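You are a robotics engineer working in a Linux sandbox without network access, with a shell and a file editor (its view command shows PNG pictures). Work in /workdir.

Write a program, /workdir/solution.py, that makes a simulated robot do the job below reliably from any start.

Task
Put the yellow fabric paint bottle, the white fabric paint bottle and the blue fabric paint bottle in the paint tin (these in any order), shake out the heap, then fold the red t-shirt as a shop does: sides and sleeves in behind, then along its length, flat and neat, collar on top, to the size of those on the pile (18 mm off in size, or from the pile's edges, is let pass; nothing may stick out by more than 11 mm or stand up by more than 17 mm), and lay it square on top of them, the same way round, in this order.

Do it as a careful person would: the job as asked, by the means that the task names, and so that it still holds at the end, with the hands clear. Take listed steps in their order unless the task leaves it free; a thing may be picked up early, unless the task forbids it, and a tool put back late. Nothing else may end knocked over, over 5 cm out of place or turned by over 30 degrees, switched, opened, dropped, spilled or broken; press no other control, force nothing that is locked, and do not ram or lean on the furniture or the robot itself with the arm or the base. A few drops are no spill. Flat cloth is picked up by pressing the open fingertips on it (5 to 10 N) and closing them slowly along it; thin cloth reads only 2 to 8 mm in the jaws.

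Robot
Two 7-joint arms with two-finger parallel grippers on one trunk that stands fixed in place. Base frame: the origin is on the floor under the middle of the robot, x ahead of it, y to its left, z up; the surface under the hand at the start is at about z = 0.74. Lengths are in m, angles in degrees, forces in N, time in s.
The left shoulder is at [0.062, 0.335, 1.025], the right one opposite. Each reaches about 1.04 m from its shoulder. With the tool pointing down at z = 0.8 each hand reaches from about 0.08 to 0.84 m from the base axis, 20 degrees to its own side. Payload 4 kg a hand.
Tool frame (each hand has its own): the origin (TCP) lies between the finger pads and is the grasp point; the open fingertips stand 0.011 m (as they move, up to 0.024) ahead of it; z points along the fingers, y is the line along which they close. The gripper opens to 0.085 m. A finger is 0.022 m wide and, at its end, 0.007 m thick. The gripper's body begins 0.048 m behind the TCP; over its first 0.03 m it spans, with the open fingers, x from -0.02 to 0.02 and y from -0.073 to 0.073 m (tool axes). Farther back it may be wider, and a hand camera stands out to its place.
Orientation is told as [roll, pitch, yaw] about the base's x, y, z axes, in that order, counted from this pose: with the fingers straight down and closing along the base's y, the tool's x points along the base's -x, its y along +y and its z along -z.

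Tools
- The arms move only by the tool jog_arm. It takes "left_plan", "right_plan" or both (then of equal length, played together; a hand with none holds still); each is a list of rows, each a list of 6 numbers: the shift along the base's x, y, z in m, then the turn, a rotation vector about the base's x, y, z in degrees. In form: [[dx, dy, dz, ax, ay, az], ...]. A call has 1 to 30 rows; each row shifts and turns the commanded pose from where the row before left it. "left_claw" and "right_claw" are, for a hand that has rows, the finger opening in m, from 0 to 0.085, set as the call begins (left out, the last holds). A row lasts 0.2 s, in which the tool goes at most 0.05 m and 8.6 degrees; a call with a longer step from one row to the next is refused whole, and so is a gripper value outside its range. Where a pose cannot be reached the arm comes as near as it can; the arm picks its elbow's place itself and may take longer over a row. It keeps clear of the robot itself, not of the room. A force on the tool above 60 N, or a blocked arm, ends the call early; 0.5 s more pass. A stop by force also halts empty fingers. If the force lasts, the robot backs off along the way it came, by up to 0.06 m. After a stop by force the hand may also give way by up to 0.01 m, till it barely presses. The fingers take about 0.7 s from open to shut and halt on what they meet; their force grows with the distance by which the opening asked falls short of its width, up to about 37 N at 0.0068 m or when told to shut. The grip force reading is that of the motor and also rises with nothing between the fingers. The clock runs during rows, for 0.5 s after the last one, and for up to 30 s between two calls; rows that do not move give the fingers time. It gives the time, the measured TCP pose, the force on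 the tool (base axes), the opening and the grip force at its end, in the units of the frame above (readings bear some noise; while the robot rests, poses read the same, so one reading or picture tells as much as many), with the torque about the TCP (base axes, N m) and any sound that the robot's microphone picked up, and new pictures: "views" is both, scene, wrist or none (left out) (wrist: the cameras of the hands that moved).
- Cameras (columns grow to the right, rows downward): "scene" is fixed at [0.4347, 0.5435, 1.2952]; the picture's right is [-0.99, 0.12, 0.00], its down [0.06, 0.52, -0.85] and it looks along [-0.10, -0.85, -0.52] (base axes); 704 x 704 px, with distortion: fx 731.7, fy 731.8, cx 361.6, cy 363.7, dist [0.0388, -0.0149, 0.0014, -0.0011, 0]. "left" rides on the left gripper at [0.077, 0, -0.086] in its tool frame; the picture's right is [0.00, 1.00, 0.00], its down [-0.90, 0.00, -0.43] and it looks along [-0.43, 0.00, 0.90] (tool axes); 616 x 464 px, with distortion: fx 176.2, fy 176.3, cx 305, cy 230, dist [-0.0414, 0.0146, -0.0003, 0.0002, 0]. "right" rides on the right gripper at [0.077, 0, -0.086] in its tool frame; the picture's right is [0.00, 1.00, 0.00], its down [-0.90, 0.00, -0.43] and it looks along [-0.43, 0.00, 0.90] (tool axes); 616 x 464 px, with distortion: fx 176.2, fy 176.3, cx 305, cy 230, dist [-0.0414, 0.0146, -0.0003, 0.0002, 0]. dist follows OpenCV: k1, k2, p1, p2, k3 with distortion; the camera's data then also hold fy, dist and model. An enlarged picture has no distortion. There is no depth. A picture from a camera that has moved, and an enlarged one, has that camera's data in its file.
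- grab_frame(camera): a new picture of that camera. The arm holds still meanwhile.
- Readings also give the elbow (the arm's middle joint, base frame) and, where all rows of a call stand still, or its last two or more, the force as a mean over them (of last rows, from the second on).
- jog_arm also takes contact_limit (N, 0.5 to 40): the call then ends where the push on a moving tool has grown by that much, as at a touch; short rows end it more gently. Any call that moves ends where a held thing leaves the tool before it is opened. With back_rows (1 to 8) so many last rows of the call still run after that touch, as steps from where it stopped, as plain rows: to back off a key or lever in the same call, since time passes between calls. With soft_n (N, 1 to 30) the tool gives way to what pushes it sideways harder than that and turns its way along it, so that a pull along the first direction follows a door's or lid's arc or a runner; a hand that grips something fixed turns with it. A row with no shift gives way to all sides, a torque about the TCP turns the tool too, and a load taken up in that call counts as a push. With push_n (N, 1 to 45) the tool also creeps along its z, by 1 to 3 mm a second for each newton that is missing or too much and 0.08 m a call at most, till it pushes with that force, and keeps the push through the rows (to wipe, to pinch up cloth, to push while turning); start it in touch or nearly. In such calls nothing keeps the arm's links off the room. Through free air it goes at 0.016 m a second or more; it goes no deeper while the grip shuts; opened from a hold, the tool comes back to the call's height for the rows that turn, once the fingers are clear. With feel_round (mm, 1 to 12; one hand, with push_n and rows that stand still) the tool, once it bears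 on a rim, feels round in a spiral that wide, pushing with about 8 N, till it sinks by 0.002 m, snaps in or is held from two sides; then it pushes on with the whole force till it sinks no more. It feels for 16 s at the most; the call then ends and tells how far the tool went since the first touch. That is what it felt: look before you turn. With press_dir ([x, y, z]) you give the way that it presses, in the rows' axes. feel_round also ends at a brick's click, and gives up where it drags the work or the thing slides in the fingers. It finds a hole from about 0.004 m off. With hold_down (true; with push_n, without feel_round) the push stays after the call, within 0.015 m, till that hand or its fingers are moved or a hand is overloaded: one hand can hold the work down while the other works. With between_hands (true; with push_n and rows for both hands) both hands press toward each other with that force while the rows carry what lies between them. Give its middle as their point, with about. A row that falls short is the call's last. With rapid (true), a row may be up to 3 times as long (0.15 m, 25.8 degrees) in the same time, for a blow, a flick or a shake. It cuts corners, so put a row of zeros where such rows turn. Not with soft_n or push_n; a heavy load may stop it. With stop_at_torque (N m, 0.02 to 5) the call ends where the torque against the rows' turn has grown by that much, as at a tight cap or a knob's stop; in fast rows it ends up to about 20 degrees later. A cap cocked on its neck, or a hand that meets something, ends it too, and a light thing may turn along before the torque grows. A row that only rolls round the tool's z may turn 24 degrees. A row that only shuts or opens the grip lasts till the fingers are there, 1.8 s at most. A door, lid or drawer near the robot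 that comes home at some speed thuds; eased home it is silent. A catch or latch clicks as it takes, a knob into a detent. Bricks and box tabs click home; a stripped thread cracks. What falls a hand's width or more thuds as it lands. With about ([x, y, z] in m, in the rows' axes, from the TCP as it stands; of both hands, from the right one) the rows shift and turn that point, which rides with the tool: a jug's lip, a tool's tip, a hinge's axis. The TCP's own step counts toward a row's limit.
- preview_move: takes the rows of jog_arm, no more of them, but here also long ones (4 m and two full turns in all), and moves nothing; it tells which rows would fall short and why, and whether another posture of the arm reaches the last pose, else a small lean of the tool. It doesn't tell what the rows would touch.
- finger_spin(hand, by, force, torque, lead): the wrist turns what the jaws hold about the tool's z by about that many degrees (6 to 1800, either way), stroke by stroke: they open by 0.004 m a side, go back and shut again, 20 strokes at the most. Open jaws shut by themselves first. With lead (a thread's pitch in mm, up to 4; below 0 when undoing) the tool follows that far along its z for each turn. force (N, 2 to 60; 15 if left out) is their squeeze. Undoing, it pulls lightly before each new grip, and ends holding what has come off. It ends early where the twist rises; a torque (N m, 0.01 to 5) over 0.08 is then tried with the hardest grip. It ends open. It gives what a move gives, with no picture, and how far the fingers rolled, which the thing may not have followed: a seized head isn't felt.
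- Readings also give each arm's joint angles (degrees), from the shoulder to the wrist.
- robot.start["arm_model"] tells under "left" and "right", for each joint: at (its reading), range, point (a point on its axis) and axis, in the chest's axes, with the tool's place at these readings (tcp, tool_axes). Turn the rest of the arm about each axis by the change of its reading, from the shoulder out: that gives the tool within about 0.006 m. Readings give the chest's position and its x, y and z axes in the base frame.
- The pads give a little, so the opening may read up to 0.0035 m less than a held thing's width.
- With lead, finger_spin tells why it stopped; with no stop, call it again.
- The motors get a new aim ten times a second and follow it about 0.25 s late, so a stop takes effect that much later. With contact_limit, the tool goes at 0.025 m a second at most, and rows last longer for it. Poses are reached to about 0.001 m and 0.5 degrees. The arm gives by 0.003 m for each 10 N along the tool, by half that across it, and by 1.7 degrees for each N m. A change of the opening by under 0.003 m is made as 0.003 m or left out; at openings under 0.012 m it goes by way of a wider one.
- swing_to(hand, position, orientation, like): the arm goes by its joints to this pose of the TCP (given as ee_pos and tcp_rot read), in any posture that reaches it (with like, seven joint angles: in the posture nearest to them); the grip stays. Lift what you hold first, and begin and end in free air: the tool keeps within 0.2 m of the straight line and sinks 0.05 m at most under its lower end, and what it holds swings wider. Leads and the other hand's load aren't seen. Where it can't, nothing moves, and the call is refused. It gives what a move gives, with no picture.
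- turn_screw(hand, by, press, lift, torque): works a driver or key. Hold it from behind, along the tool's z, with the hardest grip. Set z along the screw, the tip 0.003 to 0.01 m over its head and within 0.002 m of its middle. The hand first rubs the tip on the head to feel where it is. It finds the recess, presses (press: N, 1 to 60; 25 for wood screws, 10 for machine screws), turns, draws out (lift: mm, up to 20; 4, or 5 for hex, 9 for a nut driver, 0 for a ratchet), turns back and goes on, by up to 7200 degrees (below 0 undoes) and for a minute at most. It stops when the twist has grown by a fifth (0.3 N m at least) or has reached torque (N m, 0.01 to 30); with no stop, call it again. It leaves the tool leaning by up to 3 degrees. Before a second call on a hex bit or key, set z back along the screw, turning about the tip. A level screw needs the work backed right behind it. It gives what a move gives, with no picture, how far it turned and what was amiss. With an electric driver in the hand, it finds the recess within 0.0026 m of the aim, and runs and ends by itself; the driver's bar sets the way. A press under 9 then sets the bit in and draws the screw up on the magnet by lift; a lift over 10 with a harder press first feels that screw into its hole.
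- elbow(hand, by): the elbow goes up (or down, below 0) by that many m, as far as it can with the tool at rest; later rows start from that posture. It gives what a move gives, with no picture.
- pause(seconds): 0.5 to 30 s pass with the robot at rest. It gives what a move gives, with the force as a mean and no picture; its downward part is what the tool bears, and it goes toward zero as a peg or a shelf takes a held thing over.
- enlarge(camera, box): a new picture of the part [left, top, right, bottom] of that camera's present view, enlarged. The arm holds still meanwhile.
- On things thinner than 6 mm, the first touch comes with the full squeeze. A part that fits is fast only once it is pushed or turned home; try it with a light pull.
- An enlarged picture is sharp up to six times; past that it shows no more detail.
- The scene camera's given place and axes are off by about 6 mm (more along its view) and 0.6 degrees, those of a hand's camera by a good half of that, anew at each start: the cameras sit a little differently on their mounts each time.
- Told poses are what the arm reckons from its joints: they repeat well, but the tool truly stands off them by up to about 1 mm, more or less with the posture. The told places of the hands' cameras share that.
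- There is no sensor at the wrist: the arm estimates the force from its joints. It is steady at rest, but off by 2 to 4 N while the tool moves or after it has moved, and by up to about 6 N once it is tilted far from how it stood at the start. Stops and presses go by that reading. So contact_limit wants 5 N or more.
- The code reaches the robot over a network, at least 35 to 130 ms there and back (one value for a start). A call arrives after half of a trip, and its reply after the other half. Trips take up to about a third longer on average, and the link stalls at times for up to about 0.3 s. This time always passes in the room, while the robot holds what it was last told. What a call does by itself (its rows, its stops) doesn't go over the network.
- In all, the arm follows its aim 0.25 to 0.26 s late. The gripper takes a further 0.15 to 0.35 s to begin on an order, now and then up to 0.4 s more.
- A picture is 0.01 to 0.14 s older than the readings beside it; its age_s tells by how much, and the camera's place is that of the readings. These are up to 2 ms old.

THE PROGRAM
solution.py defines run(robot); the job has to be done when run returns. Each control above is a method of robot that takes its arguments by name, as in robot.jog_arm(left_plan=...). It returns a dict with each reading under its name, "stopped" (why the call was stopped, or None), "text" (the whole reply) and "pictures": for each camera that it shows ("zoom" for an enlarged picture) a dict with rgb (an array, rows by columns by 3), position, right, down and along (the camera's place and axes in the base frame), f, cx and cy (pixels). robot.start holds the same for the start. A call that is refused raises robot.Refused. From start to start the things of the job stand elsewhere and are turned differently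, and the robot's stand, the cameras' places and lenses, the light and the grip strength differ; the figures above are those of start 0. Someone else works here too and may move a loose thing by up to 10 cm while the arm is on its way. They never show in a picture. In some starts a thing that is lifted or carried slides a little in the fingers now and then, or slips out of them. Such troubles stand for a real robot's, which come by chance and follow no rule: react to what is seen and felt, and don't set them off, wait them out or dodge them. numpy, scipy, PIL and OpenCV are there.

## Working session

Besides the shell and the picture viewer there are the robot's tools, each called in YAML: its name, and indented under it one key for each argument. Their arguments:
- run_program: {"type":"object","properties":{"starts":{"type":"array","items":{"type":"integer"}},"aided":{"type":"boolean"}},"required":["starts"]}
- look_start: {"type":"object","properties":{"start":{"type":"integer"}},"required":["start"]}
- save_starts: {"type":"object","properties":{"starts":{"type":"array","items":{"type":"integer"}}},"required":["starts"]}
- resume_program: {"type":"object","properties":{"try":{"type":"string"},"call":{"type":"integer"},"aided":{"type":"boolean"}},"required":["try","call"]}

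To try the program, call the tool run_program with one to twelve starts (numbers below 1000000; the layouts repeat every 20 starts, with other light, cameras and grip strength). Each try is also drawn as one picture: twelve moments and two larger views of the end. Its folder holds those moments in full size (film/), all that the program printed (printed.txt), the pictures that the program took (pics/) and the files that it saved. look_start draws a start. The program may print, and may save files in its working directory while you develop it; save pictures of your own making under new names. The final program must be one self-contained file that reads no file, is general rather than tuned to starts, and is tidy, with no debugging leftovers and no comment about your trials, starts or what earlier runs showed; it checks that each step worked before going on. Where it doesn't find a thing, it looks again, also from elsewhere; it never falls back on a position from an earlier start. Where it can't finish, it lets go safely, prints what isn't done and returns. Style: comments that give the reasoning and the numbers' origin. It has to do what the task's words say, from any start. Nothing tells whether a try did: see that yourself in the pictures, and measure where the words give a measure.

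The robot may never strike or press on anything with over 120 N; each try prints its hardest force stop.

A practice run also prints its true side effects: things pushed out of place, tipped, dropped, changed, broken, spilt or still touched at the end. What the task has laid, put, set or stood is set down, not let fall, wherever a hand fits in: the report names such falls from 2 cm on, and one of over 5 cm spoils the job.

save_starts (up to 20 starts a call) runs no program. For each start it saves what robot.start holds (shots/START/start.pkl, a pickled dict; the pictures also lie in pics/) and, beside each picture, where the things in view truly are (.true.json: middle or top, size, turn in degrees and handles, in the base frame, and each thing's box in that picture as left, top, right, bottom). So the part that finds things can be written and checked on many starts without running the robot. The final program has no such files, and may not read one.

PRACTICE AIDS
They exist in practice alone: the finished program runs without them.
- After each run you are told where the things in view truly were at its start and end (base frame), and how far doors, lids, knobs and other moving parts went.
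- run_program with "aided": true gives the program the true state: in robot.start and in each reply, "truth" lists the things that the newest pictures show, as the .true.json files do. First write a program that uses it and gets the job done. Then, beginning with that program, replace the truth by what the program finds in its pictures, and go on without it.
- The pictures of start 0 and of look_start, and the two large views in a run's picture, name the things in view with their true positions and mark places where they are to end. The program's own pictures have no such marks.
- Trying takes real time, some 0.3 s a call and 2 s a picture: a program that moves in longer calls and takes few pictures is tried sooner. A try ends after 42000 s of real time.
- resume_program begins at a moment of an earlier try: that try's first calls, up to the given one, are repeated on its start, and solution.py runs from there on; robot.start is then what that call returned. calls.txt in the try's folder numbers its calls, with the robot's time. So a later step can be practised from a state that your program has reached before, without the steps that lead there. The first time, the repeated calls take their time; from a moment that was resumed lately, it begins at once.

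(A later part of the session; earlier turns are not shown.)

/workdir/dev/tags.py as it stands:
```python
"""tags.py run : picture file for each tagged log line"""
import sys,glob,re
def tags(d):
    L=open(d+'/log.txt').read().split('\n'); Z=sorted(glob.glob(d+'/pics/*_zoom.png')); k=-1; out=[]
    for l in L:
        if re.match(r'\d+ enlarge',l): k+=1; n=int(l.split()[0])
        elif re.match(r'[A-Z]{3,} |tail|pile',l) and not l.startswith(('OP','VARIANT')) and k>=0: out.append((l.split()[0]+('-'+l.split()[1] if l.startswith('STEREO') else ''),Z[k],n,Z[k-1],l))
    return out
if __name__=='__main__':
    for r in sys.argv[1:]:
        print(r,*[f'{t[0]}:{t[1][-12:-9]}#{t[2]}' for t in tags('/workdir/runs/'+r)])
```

```bash
cd /workdir; cat src/g_fold.py; cat dev/dbg.py; cat dev/w6.py
```

```text
# ---------------------------------------------------------------- folding

HALF_WIDTH = 0.104                 # the pile is 0.215 wide, and the strip widens a little when it is doubled
GATHER = 0.016                     # closing the jaws draws the whole shirt this far towards them


def fold_over(arms, ends, leans):
    """Carry the pinched edge over to its place in an arch just under a half circle, and let go."""
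    paths = {}
    for hand, end in ends.items():
        first = arms.here(hand)
        span, low = np.linalg.norm(end - first[:2]), TABLE + 0.014
        paths[hand] = [stop(first[:2] + share * (end - first[:2]), low + rise * span, first[3],
                            first[4:] + tilt * np.asarray(leans[hand]))
                       for share, rise, tilt in ((0.15, 0.2, 0), (0.5, 0.42, 0.5), (0.85, 0.19, 1), (1, 0.01, 1))]
    carry(arms, paths, step=0.035)
    release(arms, list(ends), 0.03)
    park(arms)


def sleeve_spot(shirt, side):
    """A spot just inside the sleeve's end, be that its cuff or a crease."""
    reach = sides(shirt.outline, shirt.lie, [0.337])[int(side < 0), 0]
    return np.array([0.337, side * min(abs(reach) - 0.014, 0.253)])


def hem_spot(shirt, side):
    return shirt.lie.spot(shirt.hem_corner(side)) + [0.022, -0.01 * side]


def across_grip(arms, hand, lie, spot):
    return lie.place(spot), arms.jaws_across(hand, lie.place(spot), lie.axis + 90)


def mirrored(spot, crease):
    return np.array([spot[0], 2 * crease - spot[1]])


def refit(arms, lie, tag):
    shirt = survey(arms).match([lie])
    describe(tag, shirt)  #D
    return shirt


def tried(arms, step, shirt):
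    for _ in range(3):
        try:
            return step(arms, shirt)
        except Slipped:
            note("SLIPPED")  #D
            let_go(arms)
            shirt = refit(arms, shirt.lie, "AGAIN")
    raise Stuck("the cloth slips")


def fold_left_side(arms, shirt):
    """Both hands fold the left side in. A drag to the left first unrolls a tucked right sleeve."""
    lie, spots = shirt.lie, {"left": sleeve_spot(shirt, 1), "right": hem_spot(shirt, 1)}
    note("left spots", spots)  #D
    pinch(arms, {hand: across_grip(arms, hand, lie, spot) for hand, spot in spots.items()}, 0.035)
    if WORK.spot(lie.place([0.2, 0]))[1] < -0.05:
        turn, lie = WORK.axis - lie.axis, Lie(WORK.place([0, -GATHER]), WORK.axis)
        carry(arms, {hand: [arms.here(hand, 0.025), stop(lie.place(spot), TABLE + 0.025, arms.here(hand)[3] + turn)]
                     for hand, spot in spots.items()}, step=0.03)
    fold_over(arms, {hand: lie.place(mirrored(spot, HALF_WIDTH + GATHER)) for hand, spot in spots.items()},
              {"left": (0, 0), "right": 35 * way(lie.axis + 90)})
    return refit(arms, Lie(lie.place([0, GATHER]), lie.axis), "LEFT")


def fold_right_side(arms, shirt):
    """The right hand folds sleeve and hem corner one after the other; the left one does not reach there."""
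    first = sides(shirt.outline, shirt.lie, [0.15, 0.25, 0.35])[0].mean()
    crease = -np.clip(2 * HALF_WIDTH - first, 0.09, 0.12) - GATHER
    for find, lean in ((sleeve_spot, 35), (hem_spot, 26))[::V.get("order", 1)]:
        lie, spot = shirt.lie, find(shirt, -1)
        note("right spot", spot, crease)  #D
        pinch(arms, {"right": across_grip(arms, "right", lie, spot)}, 0.035)
        fold_over(arms, {"right": lie.place(mirrored(spot, crease))}, {"right": -lean * way(lie.axis + 90)})
        shirt = refit(arms, lie, "RIGHT")
    return shirt


def reach_along(shirt, lie, u, bound, width=0.005):
    """How far the outline goes along a lie's axis, at `u` beside it."""
    spots = lie.spot(shirt.outline)
    return bound(spots[abs(spots[:, 1] - u) < width, 0], default=np.nan)


def fold_lengthwise(arms, shirt):
    """Take the shoulders and lay the collar on the hem, which is looked at again on the way."""
    along = np.arange(0.05, 0.42, 0.03)
    slope, offset = np.polyfit(along, sides(shirt.outline, shirt.lie, along).mean(0), 1)
    lie = Lie(shirt.lie.place([0, offset]), shirt.lie.axis + np.degrees(slope))
    neck, edges = reach_along(shirt, lie, 0, max, 0.09), sides(shirt.outline, lie, [0.40])[:, 0]
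    opening, inset = V.get("cw", 0.06), V.get("ci", 0.02)
    spots = {}
    for hand, edge in zip(BOTH, edges):
        u = edge - 0.022 * SIDE[hand]
        spots[hand] = np.array([reach_along(shirt, lie, u, max) - inset, u])
    note("STRIP", lie.origin.round(3), round(lie.axis, 1), sides(shirt.outline, lie, along).round(3).tolist(), neck, spots)  #D
    pinch(arms, {hand: (lie.place(spot), lie.axis - 90) for hand, spot in spots.items()}, opening,
          {"left": 28, "right": -10})
    first = {hand: arms.here(hand) for hand in BOTH}
    leans = {"left": turned([4, -26], lie.axis), "right": turned([15, 14], lie.axis)}
    rise = V.get("rise", 0.15)
    carry(arms, {hand: [stop(lie.place(spot - [back, 0]), TABLE + height, first[hand][3],
                             first[hand][4:] + tilt * (leans[hand] - first[hand][4:]))
                        for back, height, tilt in ((0.015, 0.7 * rise, 0), (0.08, rise, 0.3), (0.27, rise, 1))]
                 for hand, spot in spots.items()}, step=0.04, rest=1)
    under = Shirt(top_view(arms.look("right", lie.place([0.04, 0]), 0.15, TABLE), TABLE + 0.005))
    beside = np.linspace(-0.08, 0.08, 9)
    hem = np.array([reach_along(under, lie, u, min) for u in beside])
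    if (abs(hem - 0.02) < 0.04).all():
        slope, offset = np.polyfit(beside, hem, 1)
        lie = Lie(lie.place([offset, 0]), lie.axis - np.clip(np.degrees(slope), -4, 4) * V.get("turn", 0.5))
    note("HEM", hem.round(3), sides(under.outline, lie, [0.02, 0.05, 0.08]).round(3).tolist())  #D
    ends = {hand: np.array([neck - spot[0] + V.get("short", 0.003), spot[1] + 0.004 * SIDE[hand]]) for hand, spot in spots.items()}
    carry(arms, {hand: [stop(lie.place(end + [ahead, 0]), TABLE + height, first[hand][3], leans[hand])
                        for ahead, height in ((0.07, 0.8 * rise), (0.02, 0.047), (0, 0.022))]
                 for hand, end in ends.items()}, step=0.035)
    release(arms, BOTH, 0.03)
    park(arms)
    return lie


def look_at_packet(arms, lie, height):
    """The folded shirt from straight above, and the rectangle round it."""
    packet = Shirt(top_view(look_down(arms, "right", lie.origin, 1.08, 0.19), height))
    if packet.area < 0.03:
        raise Slipped
    return (packet, *squared_box(packet.outline, lie.axis))


# ---------------------------------------------------------------- onto the pile

def dock_route(box, size):
    """The tray's way round the far side of the folded shirt, to lie before its fold, turned to match.

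    Turning, the tray sweeps a circle of 0.21, so it turns at the right, clear of the shirt.
    """
    dock = Lie(box.place([size[0] / 2 + 0.035 + TRAY_SIZE[0] / 2, 0]), box.axis + 180)
    return [ASIDE, Lie((0.42, -0.79), 0), Lie((0.48, -0.75), -120), Lie((0.59, -0.73), -120), Lie((0.707, -0.525), -120),
            Lie((0.79, -0.38), -120), Lie(dock.place([-0.05, 0]), dock.axis), dock]


def drag_onto_pile(arms, packet, box, pile):
    """Draw the folded shirt up onto the pile by its fold, low enough for the flaps to stay tucked in."""
    goal = Lie(pile.origin, pile.axis + 180)
    opening, ramp = V.get("tw", 0.04), V.get("ramp", 0.07)
    edges = sides(packet.outline, box, [0.08])[:, 0]
    spots = {}
    for hand, edge in zip(BOTH, edges):
        u = edge - 0.025 * SIDE[hand]
        spots[hand] = np.array([reach_along(packet, box, u, max) - opening / 2 + 0.008, u])
    note("drag spots", spots)  #D
    pinch(arms, {hand: (box.place(spot), box.axis - 90) for hand, spot in spots.items()}, opening,
          {"left": 20, "right": -10}, TABLE + 0.002)
    paths = {}
    for hand, spot in spots.items():
        first, end = arms.here(hand), goal.place(spot - [V.get("back", 0.015), 0])
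        paths[hand] = [stop(first[:2] + share * (end - first[:2]), z, first[3] + share * wrapped(goal.axis - box.axis),
                            first[4:])
                       for share, z in ((0, 0.78), (0.1, 0.825), (0.45, PILE_TOP + ramp), (0.7, PILE_TOP + ramp),
                                        (0.95, 0.815), (1, PILE_TOP + 0.012))]
    carry(arms, paths, step=0.03)
    release(arms, BOTH, 0.035)
    park(arms)
    return goal


def do_shirt(arms):
    home = locate_pile(arms)[1]
    pile, tray = bring_tray(arms, home, [ASIDE])
    park(arms)
    calibrate(arms)
    shirt = spread(arms)
    stereo(arms, "flat", shirt.lie.place([0.3, 0]), 0.27)  #D
    shirt = tried(arms, fold_right_side, tried(arms, fold_left_side, shirt))
    stereo(arms, "strip", shirt.lie.place([0.24, 0]), 0.27)  #D
    lie = tried(arms, fold_lengthwise, shirt)
    packet, box, size = look_at_packet(arms, Lie(lie.place([0.115, 0]), lie.axis), TABLE + 0.015)
    note("PACKET", box.origin.round(3), round(box.axis, 1), size.round(3))  #D
    stereo(arms, "packet", box.origin, 0.17)  #D
    if abs(box.axis - WORK.axis) > 12 or size.max() > 0.3:
        raise Stuck("the fold went wrong")
    pile, tray = bring_tray(arms, locate_pile(arms, tray.origin)[1], dock_route(box, size))
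    packet, box, size = look_at_packet(arms, box, TABLE + 0.015)
    goal = drag_onto_pile(arms, packet, box, pile)
    packet, box, size = look_at_packet(arms, goal, PILE_TOP + 0.015)
    spots = goal.spot(packet.outline)
    note("LAID", goal.spot(box.origin).round(3), round(box.axis - goal.axis, 1), size.round(3), spots.min(0).round(3), spots.max(0).round(3))  #D
    stereo(arms, "laid", goal.origin, 0.19)  #D
    tray = find_tray(look_down(arms, "right", tray.origin, 1.08, 0.27), tray) or tray
    slide_tray(arms, [tray, Lie((0.56, -0.5), tray.axis), Lie((0.47, -0.66), home.axis), home])
    stereo(arms, "home", home.origin, 0.19)  #D
    after(arms, home)  #D
    park(arms)


def job(robot):
    arms = Arms(robot)
    for hand in BOTH:
        arms.swing(hand, PARK[hand], POSTURE[hand])
    if "topple" in V: topple(arms, *V["topple"])  #D
    missing = bottles_into_tin(arms)
    note("missing", missing)  #D
    park(arms)
    do_shirt(arms)


import os,time,traceback
V={}; SPY=[None]
def note(*a): SPY[0].say(*a)
def overtime(): return time.time()-SPY[0].t0>V.get('cap',6000)
def describe(tag,s):
    note(tag,'%.3f'%s.area,s.lie.origin.round(3),round(s.lie.axis,1),'HEM'*bool(s.hem_is_free()),'YOKE'*bool(s.yoke_is_free()),'UP'*bool(s.shows_print()),'FLAT'*bool(s.lies_flat()),*['%.2f'%s.shows(p,0.014) for p in(BOTTOM,SIDES,YOKE)],
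         sides(s.outline,s.lie,[0.03,0.12,0.22,0.32,0.40]).round(3).tolist())
def stereo(arms,tag,xy,half):
    z=1.08 if half<0.2 else 1.15
    for d in(-0.04,0.04):
        arms.move({'right':[stop(xy+[-0.077,d],z,0)]},step=0.09); arms.look('right',xy,half,0.77)
    note('STEREO',tag,SPY[0].full)
    if half>0.2: park(arms)
class Spy:
    """Logs every call with the true shirt."""
    def __init__(s,robot):
        s.r=robot; s.start=robot.start; s.Refused=robot.Refused; s.t0=time.time(); s.f=open('log.txt','a'); s.n=0; s.T={}; s.sh=None; s.last=robot.start; s.pic=0; s.full=None; SPY[0]=s; s.note(robot.start)
    def say(s,*a): print(*[str(x).replace('np.float64','').replace('array','') for x in a],file=s.f,flush=True)
    def note(s,o):
        for t in o.get('truth') or []:
            if 'centre' in t and t['name'] in('paint tin','shirt tray','folded green t-shirt'):
                k=(t['centre'][:2],t['yaw'])
                if s.T.get(t['name'])!=k: s.T[t['name']]=k; s.say('      true',t['name'],*k)
            if t['name']=='red t-shirt':
                s.full={a:b for a,b in t.items() if a not in('name','box')}; k=(t['own_corners'],t['neck'],t['lies_open'],t['top_z'])
                if k!=s.sh: s.sh=k; s.say('      shirt',*k)
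    def __getattr__(s,name):
        def call(**kw):
            if name=='jog_arm' and V.get('views',1):
                hs=[h for h in BOTH if h+'_plan' in kw]; held=any(0.0008<s.last[h+'_width']<0.012 for h in hs); claw=[kw[h+'_claw'] for h in hs if h+'_claw' in kw]
                if 'push_n' in kw: kw['views']='wrist'
                elif held: kw['views']='wrist' if claw else 'scene'
            o=getattr(s.r,name)(**kw); s.n+=1
            if name in('enlarge','grab_frame'): s.say('%d %s %s'%(s.n,name,kw['camera']))
            else:
                s.last=o; hs=[h for h in BOTH if h+'_plan' in kw or kw.get('hand')==h] or BOTH
                s.say('%d %s t=%.1f real=%.0f'%(s.n,name[:5],o['clock'],time.time()-s.t0),{k:v for k,v in kw.items() if k in('push_n','contact_limit','left_claw','right_claw','views')} or '',(o['stopped'] or '')[:110],
                  *[f"| {h[0]} {np.round(o[h+'_ee_pos'],3).tolist()} F{o[h+'_force']} w{o[h+'_width']}" for h in hs],*[l for l in o['text'].split('\n') if (':' not in l and l) or 'reach' in l or 'sound' in l])
            s.note(o); return o
        return call
def run(robot,S=None):
    S=int(os.getcwd().split('start')[-1].split('_')[0]) if S is None else S
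    R=Spy(robot); V.clear(); V.update(VARIANTS.get(S,{})); note('VARIANT',V)
    try: (V.get('job') or job)(R)
    except Exception: R.say(traceback.format_exc())
def topple(arms,colour,yaw):
    tin,b=locate_bottle(arms,colour); p=b.origin
    take_bottle(arms,p,BOTTLE_LOW,yaw); q=np.array(V['drop'])
    arms.move({'left':[stop(q,0.86,yaw,55*way(yaw)),stop(q,0.772,yaw,55*way(yaw))]}); arms.grip({'left':0.07}); arms.move({'left':[arms.here('left',0.12)]},claws={'left':0.085})
def after(arms,home):
    if not V.get('pat') or time.time()-SPY[0].t0>8000: return
    for spot in([0.085,0.07],[0.085,-0.07],[-0.085,-0.07],[-0.085,0.07]):
        p=home.place(spot); arms.move({'right':[stop(p,0.86,90),stop(p,0.82,90)]},claws={'right':0.04})
        arms.jog({'right':[STILL]*6},push_n=V['pat']); arms.move({'right':[arms.here('right',0.06)]},views='scene')
    stereo(arms,'patted',home.origin,0.19)
VARIANTS={21:dict(low=1,ramp=0.05,pat=8),
 47:dict(shift=0.13,drift=0.10,order=-1,ramp=0.09,tw=0.05),
 22:dict(order=1,cw=0.05,ci=0.012,ramp=0.13,tw=0.03,pat=20),
 26:dict(shift=0.13,order=1,cw=0.045,ci=0.015,rise=0.10,ramp=0.05,tw=0.06,pat=8),
 28:dict(low=1,order=-1,cw=0.07,ci=0.025,rise=0.11,ramp=0.07,tw=0.04,topple=('yellow',-110),drop=(0.70,0.05)),
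 31:dict(shift=0.13,drift=0.10,order=1,cw=0.06,ci=0.02,rise=0.18,ramp=0.035,tw=0.05,pat=15)}
```

```bash
cd /workdir; cat dev/tm.py; cat dev/t6.py; cat dev/mock.py | head -120; ls runs/013_start22; grep -v "^[0-9]* \(jog_a\|enlarge\|swing\)" runs/013_start22/log.txt | grep -v "^      " | cut -c1-420
```

```text
"""tm.py out cols width regex half z run... : rectified views at tagged lines, centred on the red shirt"""
import sys,re; sys.path[:0]=['/workdir','/workdir/dev']
from cam import *; from mont import mont; from tags import tags; import solution as so
out,cols,W,pat,h,z=sys.argv[1],int(sys.argv[2]),int(sys.argv[3]),sys.argv[4],float(sys.argv[5]),float(sys.argv[6]); ims=[]
for r in sys.argv[7:]:
    for t in tags('/workdir/runs/'+r):
        if re.fullmatch(pat,t[0]):
            p=load(t[1]); s=so.Shirt(so.top_view(p,z)); x,y=(s.points.min(0)+s.points.max(0))/2 if s.area>0.004 else (0.55,-0.35)
            im=topview(p,z,(x-h,x+h),(y-h,y+h),2*h/W); cv2.putText(im,f'{r[1:3]}/{r[9:]} {t[0]} {t[1][-12:-9]} #{t[2]}',(30,32),0,0.55,(0,255,255),2); ims.append(im)
cv2.imwrite(out,mont(ims,cols,W),[1,88])
import sys,os; sys.path[:0]=['/workdir','/workdir/dev']; os.chdir('/tmp')
from mock import *; import solution as so, cv2
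from cam import load
from solution import Lie,WORK,PATTERN
def poly(P):
    m=np.zeros(so.GRID.shape[:2]+(3,),np.uint8); cv2.fillPoly(m,[np.round((np.array(P)-so.ORIGIN)[:,::-1]/so.CELL).astype(np.int32)],(150,50,50)); return m
def tv(f,flip=False):
    v=TV(load('/workdir/runs/'+f+'_zoom.png'),0.745)
    if flip:  # as if laid away from the robot
        s=so.Shirt(v); q=Lie((0.37+0.08,-0.20-0.247),18).spot(s.outline); return poly(Lie((0.68,-0.39),0).place(q*[-1,1]))
    return v
TV=so.top_view
def go(S,verbose=False,home=Lie((0.42,-0.7),21),D='007_start2/pics/056'):
    open('log.txt','w'); m=Mock(1,verbose); v=so.VARIANTS[S]
    cut=lambda lo,hi,L=WORK:poly(L.place(np.clip(PATTERN,lo,hi)))
    T=poly(Lie(WORK.place([0,-v.get('shift',0)]),15).place(PATTERN)); C=cut([0,-1],[0.36,1],Lie(WORK.place([0.22,-0.04]),15) if v.get('low') else Lie((0.35,-0.39),0)); heap=tv('007_start0/pics/038'); tail=tv('007_start0/pics/045')
    half=cut([0,-1],[1,.105]); strip=cut([0,-.105],[1,.105]); pk=cut([0,-.105],[.235,.105],Lie(WORK.place([0.015,0]),15)); laid=cut([0,-.105],[.235,.105],Lie(WORK.place([0.32,0]),15))
    seq=[heap,tail,tail,tv(D,True),C,T,half,half,strip,pk,pk,pk,laid]+[laid]*4
    so.top_view=lambda *a:seq.pop(0)
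    tray=[home]; st=so.slide_tray; ST=getattr(so,'ST',st); so.ST=ST
    def slide(arms,route): ST(arms,route); tray[0]=route[-1]; routes.append(route)
    routes=[]; so.slide_tray=slide; so.find_pile=lambda p:tray[0]; so.find_tray=lambda p,g:tray[0]; so.mount_error=lambda p:np.zeros(6); so.bottles_into_tin=lambda a:[]; so.topple=lambda *a:0
    say=so.Spy.say
    so.run(m,S); print('start',S,v,'t=%.0f'%m.t,'calls',m.n,'issues',m.issues)
    os.system("grep -v '^[0-9]* [a-z]' log.txt | cut -c1-200" if verbose else "grep -A20 Traceback log.txt; grep ^OP log.txt|cut -c1-100"); return routes
if __name__=='__main__':
    R=go(int(sys.argv[1]),True)
    for S in sys.argv[2:]: go(int(S))
    import itertools
    for r in R[1:]:
        L=np.array([[*l.origin,so.wrapped(l.axis+80)-80] for l in r]); P=np.concatenate([np.linspace(a,b,20) for a,b in zip(L,L[1:])])
        pk=WORK.place([[v,u] for v in np.linspace(0.01,.25,10) for u in(-.11,0,.11)]); gi=np.array([[0.87,y] for y in np.linspace(-.88,-.62,8)])
        d=lambda Q:min(np.linalg.norm(np.maximum(abs(Lie(p[:2],p[2]).spot(Q))-so.TRAY_SIZE/2,0),axis=1).min() for p in P)
        C=np.concatenate([Lie(p[:2],p[2]).place(so.TRAY_SIZE/2*[[1,1],[1,-1],[-1,1],[-1,-1]]) for p in P])
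        print('packet',d(pk).round(3),'gingham',d(gi).round(3),'board',d(np.array([[0.45,-0.1],[0.54,-0.1],[0.63,-0.1],[0.63,0]])).round(3),C.min(0).round(3),C.max(0).round(3))
"""Kinematic stand-in for the robot: joint limits, capsule clearances, sim-time count."""
import numpy as np,pickle,copy,sys,json,glob
sys.path.insert(0,'/workdir/dev')
from kin import *
class Refused(Exception): pass
def segd(a,b,c,d):
    t=np.linspace(0,1,12)[:,None]; P=a+(b-a)*t; v=d-c
    s=np.clip((P-c)@v/max(v@v,1e-9),0,1)[:,None]; return np.linalg.norm(P-c-s*v,axis=1).min()
def caps(arm,q):
    t,R,P,A=arm.fk(q); L=lambda *v:t+R@np.array(v)
    return {'col':(P[1]-[0,0,.28],P[1],.055),'upper':(P[1],P[3],.055),'fore':(P[3],P[5],.05),'wrist':(P[5],L(0,0,-.12),.048),
            'grip':(L(0,-.045,-.06),L(0,.045,-.06),.025),'cam':(L(.077,0,-.095),L(.06,0,-.17),.025),'box':(L(-.05,0,-.105),L(-.05,0,-.14),.02),'tip':(L(0,0,-.04),L(0,0,.01),.013)}
class Mock:
    Refused=Refused
    def __init__(s,start=0,verbose=True):
        s.start=pickle.load(open(f'/workdir/shots/{start}/start.pkl','rb')); s.pics=s.start['pictures']
        s.arm={h:Arm(s.start,h) for h in('left','right')}; s.q={h:a.at.copy() for h,a in s.arm.items()}
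        s.w={h:.085 for h in s.arm}; s.t=0; s.n=0; s.truth=[]; s.verbose=verbose; s.issues=[]; s.hook=None
    def reply(s,views=None,hands=()):
        o={'stopped':None,'text':'','clock':round(s.t,1),'pictures':{},'truth':s.truth,'chest position':[0,0,1.025]}
        for h,a in s.arm.items():
            t,R,P,A=a.fk(s.q[h]); o[h+'_ee_pos']=t.round(4).tolist(); o[h+'_tcp_rot']=to_rpy(R).round(1).tolist()
            o[h+'_force']=[0,0,0]; o[h+'_torque']=[0,0,0]; o[h+'_mean force']=[0,0,0]; o[h+'_width']=max(s.w[h],.005); o[h+'_grip_force']=0; o[h+'_joint angles']=np.degrees(s.q[h]).round(1).tolist(); o[h+'_elbow']=P[3].round(3).tolist()
        for c in (['scene'] if views in('both','scene') else [])+(list(hands) if views in('both','wrist') else []): o['pictures'][c]=s.picture(c)
        return o
    def picture(s,c):
        p=dict(s.pics[c])
        if c!='scene':
            t,R=s.arm[c].fk(s.q[c])[:2]; p.update(position=t+R@[.077,0,-.086],right=R[:,1],down=R@[-.903,0,-.43],along=R@[-.43,0,.903])
        return p
    def clearance(s):
        C={h:caps(a,s.q[h]) for h,a in s.arm.items()}; best=(9,'')
        for n,(a,b,r) in C['left'].items():
            for m,(c,d,u) in C['right'].items(): best=min(best,(segd(a,b,c,d)-r-u,f'L{n}-R{m}'))
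        for h in C:
            for n,(a,b,r) in C[h].items():
                if n not in('col','tip'):
                    best=min(best,(min(a[2],b[2])-r-.74+.02,h+n+'-table'),(segd(a,b,np.array([0.02,0,.7]),np.array([0.02,0,1.7]))-r-.03,h+n+'-post'),(1.04-max(a[0],b[0])-r,h+n+'-wall'))
                if n in('wrist','grip','cam'): best=min(best,(segd(a,b,*C[h]['upper'][:2])-r-.055,h+n+'-upper'),(segd(a,b,*C[h]['col'][:2])-r-.055,h+n+'-col'))
        return best
    def jog_arm(s,left_plan=None,right_plan=None,left_claw=None,right_claw=None,views=None,rapid=False,**kw):
        s.n+=1; plans={h:p for h,p in(('left',left_plan),('right',right_plan)) if p is not None}
        N={len(p) for p in plans.values()}; assert len(N)==1 and 1<=max(N)<=30,N; N=max(N)
        k=3 if rapid else 1; assert not(rapid and kw.get('push_n'))
        for h,c in(('left',left_claw),('right',right_claw)):
            if c is not None: assert h in plans and 0<=c<=.085; s.w[h]=c
        cmd={h:list(s.arm[h].fk(s.q[h])[:2]) for h in plans}; worst=(9,''); err=0; vmax=0
        for i in range(N):
            for h,p in plans.items():
                r=np.array(p[i],float); assert np.linalg.norm(r[:3])<=.05*k+1e-9 and np.linalg.norm(r[3:])<=8.6*k+1e-9,r
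                q0=s.q[h]
                for _ in range(2*k):
                    cmd[h]=[cmd[h][0]+r[:3]/2/k,Rot.from_rotvec(r[3:]/2/k,degrees=True).as_matrix()@cmd[h][1]]
                    s.q[h],e=s.arm[h].ik(s.q[h],*cmd[h],it=12); err=max(err,e)
                vmax=max(vmax,np.degrees(abs(s.q[h]-q0)).max()*5)
            worst=min(worst,s.clearance())
            if s.hook: s.hook(s)
        s.t+=N*.2+.6+(1. if N==1 and (left_claw is not None or right_claw is not None) else 0)
        bad=err>.003 or worst[0]<.02
        if bad: s.issues.append((s.n,round(err,3),worst))
        if s.verbose: print(f"{'!!' if bad else '  '}#{s.n} t={s.t:.1f} rows={N} err={err:.3f} v={vmax:.0f} clr={worst[0]:.3f} {worst[1]}",*[h[0]+str(np.degrees(s.q[h]).round().astype(int).tolist()) for h in plans])
        return s.reply(views,plans)
    def swing_to(s,hand,position,orientation,like=None):
        s.q[hand],e=s.arm[hand].ik(np.radians(like) if like is not None else s.q[hand],np.array(position),rpy(*orientation),it=100); s.t+=3; s.n+=1
        if s.verbose: print('  swing',hand,np.degrees(s.q[hand]).round(),round(e,3))
        return s.reply()
    def elbow(s,hand,by):
        a=s.arm[hand]; q=s.q[hand]; p,R=a.fk(q)[:2]
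        for _ in range(12):
            g=q.copy(); g[2]*=0.7; q,e=a.ik(g,p,R)
        s.q[hand]=q; s.t+=2; s.n+=1
        if s.verbose: print('  elbow',hand,np.degrees(q).round())
        return s.reply()
    def pause(s,seconds): s.t+=seconds+.6; s.n+=1; return s.reply()
    def grab_frame(s,camera): s.t+=.1; o=s.reply(); o['pictures'][camera]=s.picture(camera); return o
    def enlarge(s,camera,box): s.t+=.1; o=s.reply(); o['pictures']['zoom']=s.picture(camera); return o
calls.txt
film
film.png
log.txt
pics
printed.txt
solution.py
VARIANT {'order': 1, 'cw': 0.05, 'ci': 0.012, 'ramp': 0.13, 'tw': 0.03, 'pat': 20}
locate white (([0.351, 0.012]), 71, ([ 0.506, -0.033]))
bottle white (([ 0.501, -0.03 ]), 90) 0.03
again [ 0.499 -0.032]
tin [0.351 0.012] 71 None
locate white (([0.351, 0.012]), 72, ([0.351, 0.026]))
locate yellow (([0.351, 0.012]), 72, ([0.502, 0.055]))
bottle yellow (([0.496, 0.06 ]), -90) 0.028
again [0.496 0.059]
tin [0.351 0.012] 72 (([0.342, 0.015]), 72)
locate yellow (([0.351, 0.012]), 71, ([0.369, 0.045]))
locate blue (([0.351, 0.012]), 72, ([0.585, 0.011]))
bottle blue (([0.581, 0.015]), 90) 0.028
again [0.58  0.013]
tin [0.351 0.012] 72 None
locate blue (([0.351, 0.012]), 72, ([ 0.343, -0.03 ]))
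missing []
pile (([ 0.4187, -0.7185]), (12.4)) (([ 0.4207, -0.7295]), (11.6))
pile (([ 0.3841, -0.8555]), (0.7)) (([ 0.3851, -0.8665]), (-0.3))
mount [ 0.0069  0.      0.0004 -0.0021  0.     -0.0025]
STATE 0.029 [ 0.658 -0.639] 98.3     0.00 0.00 0.04 [[0.0, 0.0, 0.163, 0.258, 0.181], [0.0, 0.0, 0.101, 0.045, 0.096]]
OP heap
tail [ 0.628 -0.191] 0.447
tail [ 0.557 -0.22 ] 0.411
tail [ 0.62  -0.177] 0.458
STATE 0.100 [ 0.789 -0.594] 129.0  YOKE   0.00 0.00 0.95 [[0.134, 0.138, 0.16, 0.258, 0.205], [0.094, 0.044, -0.047, -0.141, -0.219]]
OP cuffs {'left': ([ 0.69525333, -0.14987556]), 'right': ([ 0.38392615, -0.48595692])}
STATE 0.126 [ 0.358 -0.394] 0.8 HEM  UP  0.97 0.99 0.00 [[0.168, 0.171, 0.173, 0.228, 0.0], [-0.17, -0.171, -0.173, -0.25, 0.0]]
OP right cuff
tail [ 0.689 -0.216] 0.438
STATE 0.118 [ 0.789 -0.241] -136.0  YOKE UP  0.00 0.36 1.00 [[-0.083, -0.026, 0.083, 0.229, 0.195], [-0.149, -0.166, -0.172, -0.252, -0.205]]
OP cuffs {'left': ([ 0.36587195, -0.3079939 ]), 'right': ([ 0.70832157, -0.66185882])}
STATE 0.131 [ 0.334 -0.378] 0.0 HEM    0.95 1.00 0.00 [[0.172, 0.174, 0.174, 0.24, 0.0], [-0.162, -0.174, -0.178, -0.254, 0.0]]
OP hem {'left': ([ 0.3292, -0.2124]), 'right': ([ 0.3372, -0.5336])}
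STATE 0.161 [ 0.281 -0.392] 13.7 HEM YOKE  FLAT 0.98 1.00 1.00 [[0.169, 0.171, 0.174, 0.217, 0.198], [-0.164, -0.171, -0.173, -0.204, -0.187]]
STEREO flat {'centre': [0.517, -0.334, 0.745], 'corners': [[0.23, -0.229, 0.744], [0.322, -0.55, 0.756], [0.716, -0.478, 0.75], [0.62, -0.103, 0.75]], 'top_z': 0.777, 'own_corners': [[0.328, -0.543, 0.742], [0.23, -0.229, 0.744], [0.572, -0.152, 0.741], [0.63, -0.468, 0.741]], 'lies_open': 0.9, 'neck': [0.728, -0.288, 0.742]}
left spots {'left': ([0.337    , 0.1972554]), 'right': ([0.01414261, 0.15367007])}
LEFT 0.130 [ 0.277 -0.383] 13.1  YOKE   0.69 0.50 0.88 [[0.101, 0.106, 0.109, 0.109, 0.111], [-0.167, -0.174, -0.174, -0.211, -0.189]]
right spot [ 0.337      -0.18915272] -0.11521601191948067
RIGHT 0.102 [ 0.277 -0.383] 13.1  YOKE   0.67 0.07 0.71 [[0.1, 0.103, 0.104, 0.102, 0.104], [-0.162, -0.13, -0.109, -0.103, -0.107]]
right spot [ 0.05003883 -0.15004356] -0.11521601191948067
RIGHT 0.098 [ 0.277 -0.383] 13.1  YOKE   0.62 0.00 0.71 [[0.1, 0.103, 0.104, 0.102, 0.104], [-0.113, -0.116, -0.111, -0.104, -0.107]]
STEREO strip {'centre': [0.517, -0.331, 0.748], 'corners': [[0.242, -0.294, 0.743], [0.305, -0.494, 0.751], [0.741, -0.387, 0.746], [0.691, -0.18, 0.746]], 'top_z': 0.777, 'own_corners': [[0.311, -0.444, 0.76], [0.255, -0.317, 0.763], [0.601, -0.23, 0.754], [0.606, -0.381, 0.758]], 'lies_open': 0.57, 'neck': [0.728, -0.285, 0.742]}
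STRIP [ 0.279 -0.392] 14.3 [[0.108, 0.108, 0.109, 0.109, 0.109, 0.108, 0.108, 0.107, 0.105, 0.104, 0.104, 0.104, 0.104], [-0.107, -0.109, -0.11, -0.109, -0.109, -0.109, -0.106, -0.104, -0.103, -0.102, -0.104, -0.106, -0.106]] 0.47324312102042876 {'left': ([0.44438426, 0.0821183 ]), 'right': ([ 0.4457246 , -0.08440479])}
HEM [0.014 0.014 0.023 0.026 0.026 0.027 0.024 0.022 0.016] [[0.115, 0.115, 0.116], [-0.102, -0.104, -0.105]]
PACKET [ 0.398 -0.362] 13.7 [0.238 0.224]
STEREO packet {'centre': [0.405, -0.361, 0.753], 'corners': [[0.266, -0.282, 0.742], [0.317, -0.486, 0.749], [0.53, -0.445, 0.751], [0.476, -0.229, 0.751]], 'top_z': 0.778, 'own_corners': [[0.323, -0.435, 0.754], [0.281, -0.31, 0.757], [0.365, -0.29, 0.753], [0.446, -0.441, 0.749]], 'lies_open': 0.29, 'neck': [0.299, -0.398, 0.761]}
pile (([ 0.383 , -0.8616]), (0.7)) (([ 0.383 , -0.8736]), (-0.0))
pile (([ 0.7039, -0.2978]), (-164.8)) (([ 0.7119, -0.2938]), (-165.8))
drag spots {'left': ([0.10427892, 0.08312624]), 'right': ([ 0.106927  , -0.08273887])}
LAID [-0.01  -0.001] -0.1 [0.232 0.222] [-0.125 -0.111] [0.105 0.109]
STEREO laid {'centre': [0.702, -0.299, 0.799], 'corners': [[0.56, -0.22, 0.784], [0.609, -0.431, 0.795], [0.83, -0.38, 0.795], [0.772, -0.168, 0.804]], 'top_z': 0.819, 'own_corners': [[0.616, -0.376, 0.801], [0.569, -0.255, 0.799], [0.655, -0.226, 0.8], [0.741, -0.383, 0.797]], 'lies_open': 0.29, 'neck': [0.596, -0.337, 0.794]}
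STEREO home {'centre': [0.704, -0.298, 0.799], 'corners': [[0.565, -0.219, 0.78], [0.61, -0.428, 0.789], [0.832, -0.38, 0.797], [0.776, -0.168, 0.806]], 'top_z': 0.819, 'own_corners': [[0.615, -0.374, 0.799], [0.571, -0.253, 0.796], [0.658, -0.225, 0.8], [0.743, -0.382, 0.797]], 'lies_open': 0.29, 'neck': [0.596, -0.336, 0.792]}
STEREO patted {'centre': [0.704, -0.298, 0.799], 'corners': [[0.565, -0.219, 0.78], [0.61, -0.428, 0.789], [0.832, -0.38, 0.797], [0.776, -0.168, 0.806]], 'top_z': 0.819, 'own_corners': [[0.615, -0.374, 0.799], [0.571, -0.253, 0.796], [0.658, -0.225, 0.8], [0.743, -0.382, 0.797]], 'lies_open': 0.29, 'neck': [0.596, -0.336, 0.792]}
```

```bash
cd /workdir; grep -n "left the tool" runs/*/log.txt | cut -c1-330; grep -n "out of reach" runs/013*/log.txt | cut -c1-420 | head -30
```

```text
runs/005_start11/log.txt:12:spread   t=25.5 real=482 stopped in row 9 (left hand): the held thing left the tool; the commanded pose is now the measured one | l [0.339, -0.057, 1.244] F[-1.3, -0.3, 0.1] w0.0 | r [0.339, -0.54, 1.247] F[-1.0, 0.0, -1.1] w0.0107
runs/007_start0/log.txt:134:85 jog_a t=174.9 real=2850  stopped in row 3 (left hand): the held thing left the tool; the commanded pose is now the measured one | l [0.536, -0.088, 0.81] F[-3.1, -0.9, -1.5] w0.0 | r [0.43, -0.215, 0.818] F[-0.7, 2.5, -0.5] w0.0037
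runs/008_start0/log.txt:53:39 jog_a t=78.9 real=1058  stopped in row 4 (right hand): the held thing left the tool; the commanded pose is now the measured one | l [0.577, -0.224, 0.947] F[-0.8, -1.1, -2.3] w0.0077 | r [0.492, -0.704, 0.96] F[-0.7, 0.5, 0.1] w0.0
runs/008_start1/log.txt:52:39 jog_a t=85.0 real=1230  stopped in row 5 (left hand): the held thing left the tool; the commanded pose is now the measured one | l [0.587, -0.218, 0.969] F[-0.1, 0.3, -0.1] w0.0 | r [0.477, -0.692, 0.979] F[1.0, 0.5, -0.9] w0.0041
runs/008_start5/log.txt:83:54 jog_a t=128.6 real=2404  stopped in row 4 (left hand): the held thing left the tool; the commanded pose is now the measured one | l [0.63, -0.282, 0.917] F[-0.8, -0.7, -1.6] w0.0 | r [0.479, -0.747, 0.935] F[0.0, 0.6, -1.2] w0.004
runs/008_start6/log.txt:53:39 jog_a t=83.9 real=1093  stopped in row 5 (left hand): the held thing left the tool; the commanded pose is now the measured one | l [0.577, -0.216, 0.975] F[-1.2, 0.7, -0.5] w0.0 | r [0.47, -0.692, 0.987] F[-1.9, 1.1, 0.1] w0.004
runs/008_start7/log.txt:18:17 jog_a t=37.7 real=127  stopped in row 4 (left hand): the held thing left the tool; the commanded pose is now the measured one | l [0.482, -0.046, 0.841] F[0.9, -0.6, 0.5] w0.0256
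runs/011_start8/log.txt:82:60 jog_a t=121.5 real=1548 {'push_n': 7, 'left_claw': 0} stopped in row 1 (left hand): the held thing left the tool; the commanded pose is now the measured one | l [0.607, -0.208, 0.768] F[-1.4, -0.3, 2.8] w0.0032
runs/012_start25/log.txt:164:137 jog_a t=220.3 real=605  stopped in row 4 (left hand): the held thing left the tool; the commanded pose is now the measured one | l [0.576, -0.012, 0.886] F[0.3, 0.7, 0.1] w0.0256
runs/012_start36/log.txt:115:93 jog_a t=155.8 real=392  stopped in row 4 (left hand): the held thing left the tool; the commanded pose is now the measured one | l [0.491, 0.059, 0.889] F[-1.6, -0.2, 1.2] w0.0249
runs/013_start47/log.txt:237:147 jog_a t=284.7 real=3498 {'left_claw': 0.035, 'right_claw': 0.035} stopped in row 11 (left hand): the arm was blocked (arm near the other arm); the commanded pose is now the mea | l [0.555, -0.192, 0.901] F[-2.4, 3.0, -2.4] w0.0355 | r [0.327, -0.355, 0.928] F[0.3, -1.1, -0.8] w0.0355 left hand out of reach, approached as far as the arm can: row 10 (row 10: the arm would meet the other
runs/013_start47/log.txt:247:154 jog_a t=297.0 real=3543 {'left_claw': 0.035, 'right_claw': 0.035}  | l [0.56, -0.204, 0.897] F[-2.6, 1.8, -0.9] w0.0355 | r [0.313, -0.358, 0.908] F[0.0, 0.7, 1.3] w0.0353 left hand out of reach, approached as far as the arm can: row 10 (row 10: the arm would meet the other arm; short by 0.035 m and 5.0 degrees) right hand out of reach, approached as far as the arm can: row 10 (row 10
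runs/013_start47/log.txt:257:161 jog_a t=308.0 real=3588 {'left_claw': 0.035, 'right_claw': 0.035} stopped in row 10 (left hand): the arm was blocked (arm near the other arm); the commanded pose is now the mea | l [0.552, -0.173, 0.907] F[-5.6, 2.0, -2.0] w0.0353 | r [0.334, -0.354, 0.941] F[0.8, 2.0, 0.3] w0.0348 left hand out of reach, approached as far as the arm can: row 10 (row 10: the arm would meet the other a
```

```bash
cd /workdir; python3 dev/tm.py v/a.jpg 3 520 'STATE|LEFT|RIGHT|STEREO-(packet|laid)' 0.3 0.755 013_start22; python3 dev/tags.py 013_start22 | head -50; sed -n 46,56p runs/008_start1/log.txt | cut -c1-300
```

```text
013_start22 pile:084#68 pile:094#76 STATE:103#84 tail:111#91 tail:122#101 tail:133#111 STATE:143#121 STATE:154#131 tail:161#138 STATE:171#148 STATE:182#158 STATE:192#168 STEREO-flat:196#172 LEFT:207#182 RIGHT:215#190 RIGHT:224#199 STEREO-strip:228#203 STRIP:228#203 HEM:234#209 PACKET:240#215 STEREO-packet:244#219 pile:246#221 pile:255#230 LAID:266#241 STEREO-laid:270#245 STEREO-home:280#255 STEREO-patted:297#271
36 jog_a t=76.2 real=802 {'left_claw': 0.05}  | l [0.63, -0.33, 0.77] F[1.5, 2.0, 5.1] w0.0479
      shirt [[0.637, -0.168, 0.747], [0.616, -0.391, 0.756], [0.551, -0.595, 0.841], [0.644, -0.325, 0.741]] [0.679, -0.522, 0.742] 0.39 0.858 
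37 jog_a t=77.8 real=862 {'push_n': 7}  | l [0.631, -0.33, 0.77] F[-0.4, 2.2, 7.0] w0.05
      shirt [[0.637, -0.168, 0.746], [0.616, -0.391, 0.756], [0.551, -0.595, 0.841], [0.644, -0.327, 0.741]] [0.679, -0.522, 0.742] 0.39 0.858 
38 jog_a t=83.4 real=1158 {'push_n': 7, 'left_claw': 0}  | l [0.63, -0.331, 0.772] F[-0.3, 2.4, 7.3] w0.0061
      shirt [[0.643, -0.18, 0.749], [0.626, -0.388, 0.754], [0.551, -0.595, 0.841], [0.638, -0.336, 0.74]] [0.68, -0.524, 0.742] 0.36 0.858 
39 jog_a t=85.0 real=1230  stopped in row 5 (left hand): the held thing left the tool; the commanded pose is now the measured one | l [0.587, -0.218, 0.969] F[-0.1, 0.3, -0.1] w0.0 | r [0.477, -0.692, 0.979] F[1.0, 0.5, -0.9] w0.0041
      shirt [[0.569, -0.659, 0.796], [0.569, -0.645, 0.746], [0.476, -0.669, 0.955], [0.634, -0.531, 0.742]] [0.604, -0.729, 0.764] 0.21 0.972 
SLIPPED
40 jog_a t=87.4 real=1276 {'left_claw': 0.06, 'right_claw': 0.06}  | l [0.587, -0.218, 0.969] F[0.8, 1.9, -0.2] w0.0605 | r [0.476, -0.693, 0.978] F[0.9, 0.0, 0.0] w0.0609
      shirt [[0.569, -0.659, 0.796], [0.568, -0.645, 0.746], [0.499, -0.615, 0.763], [0.634, -0.531, 0.742]] [0.602, -0.75, 0.748] 0.23 0.807 
```

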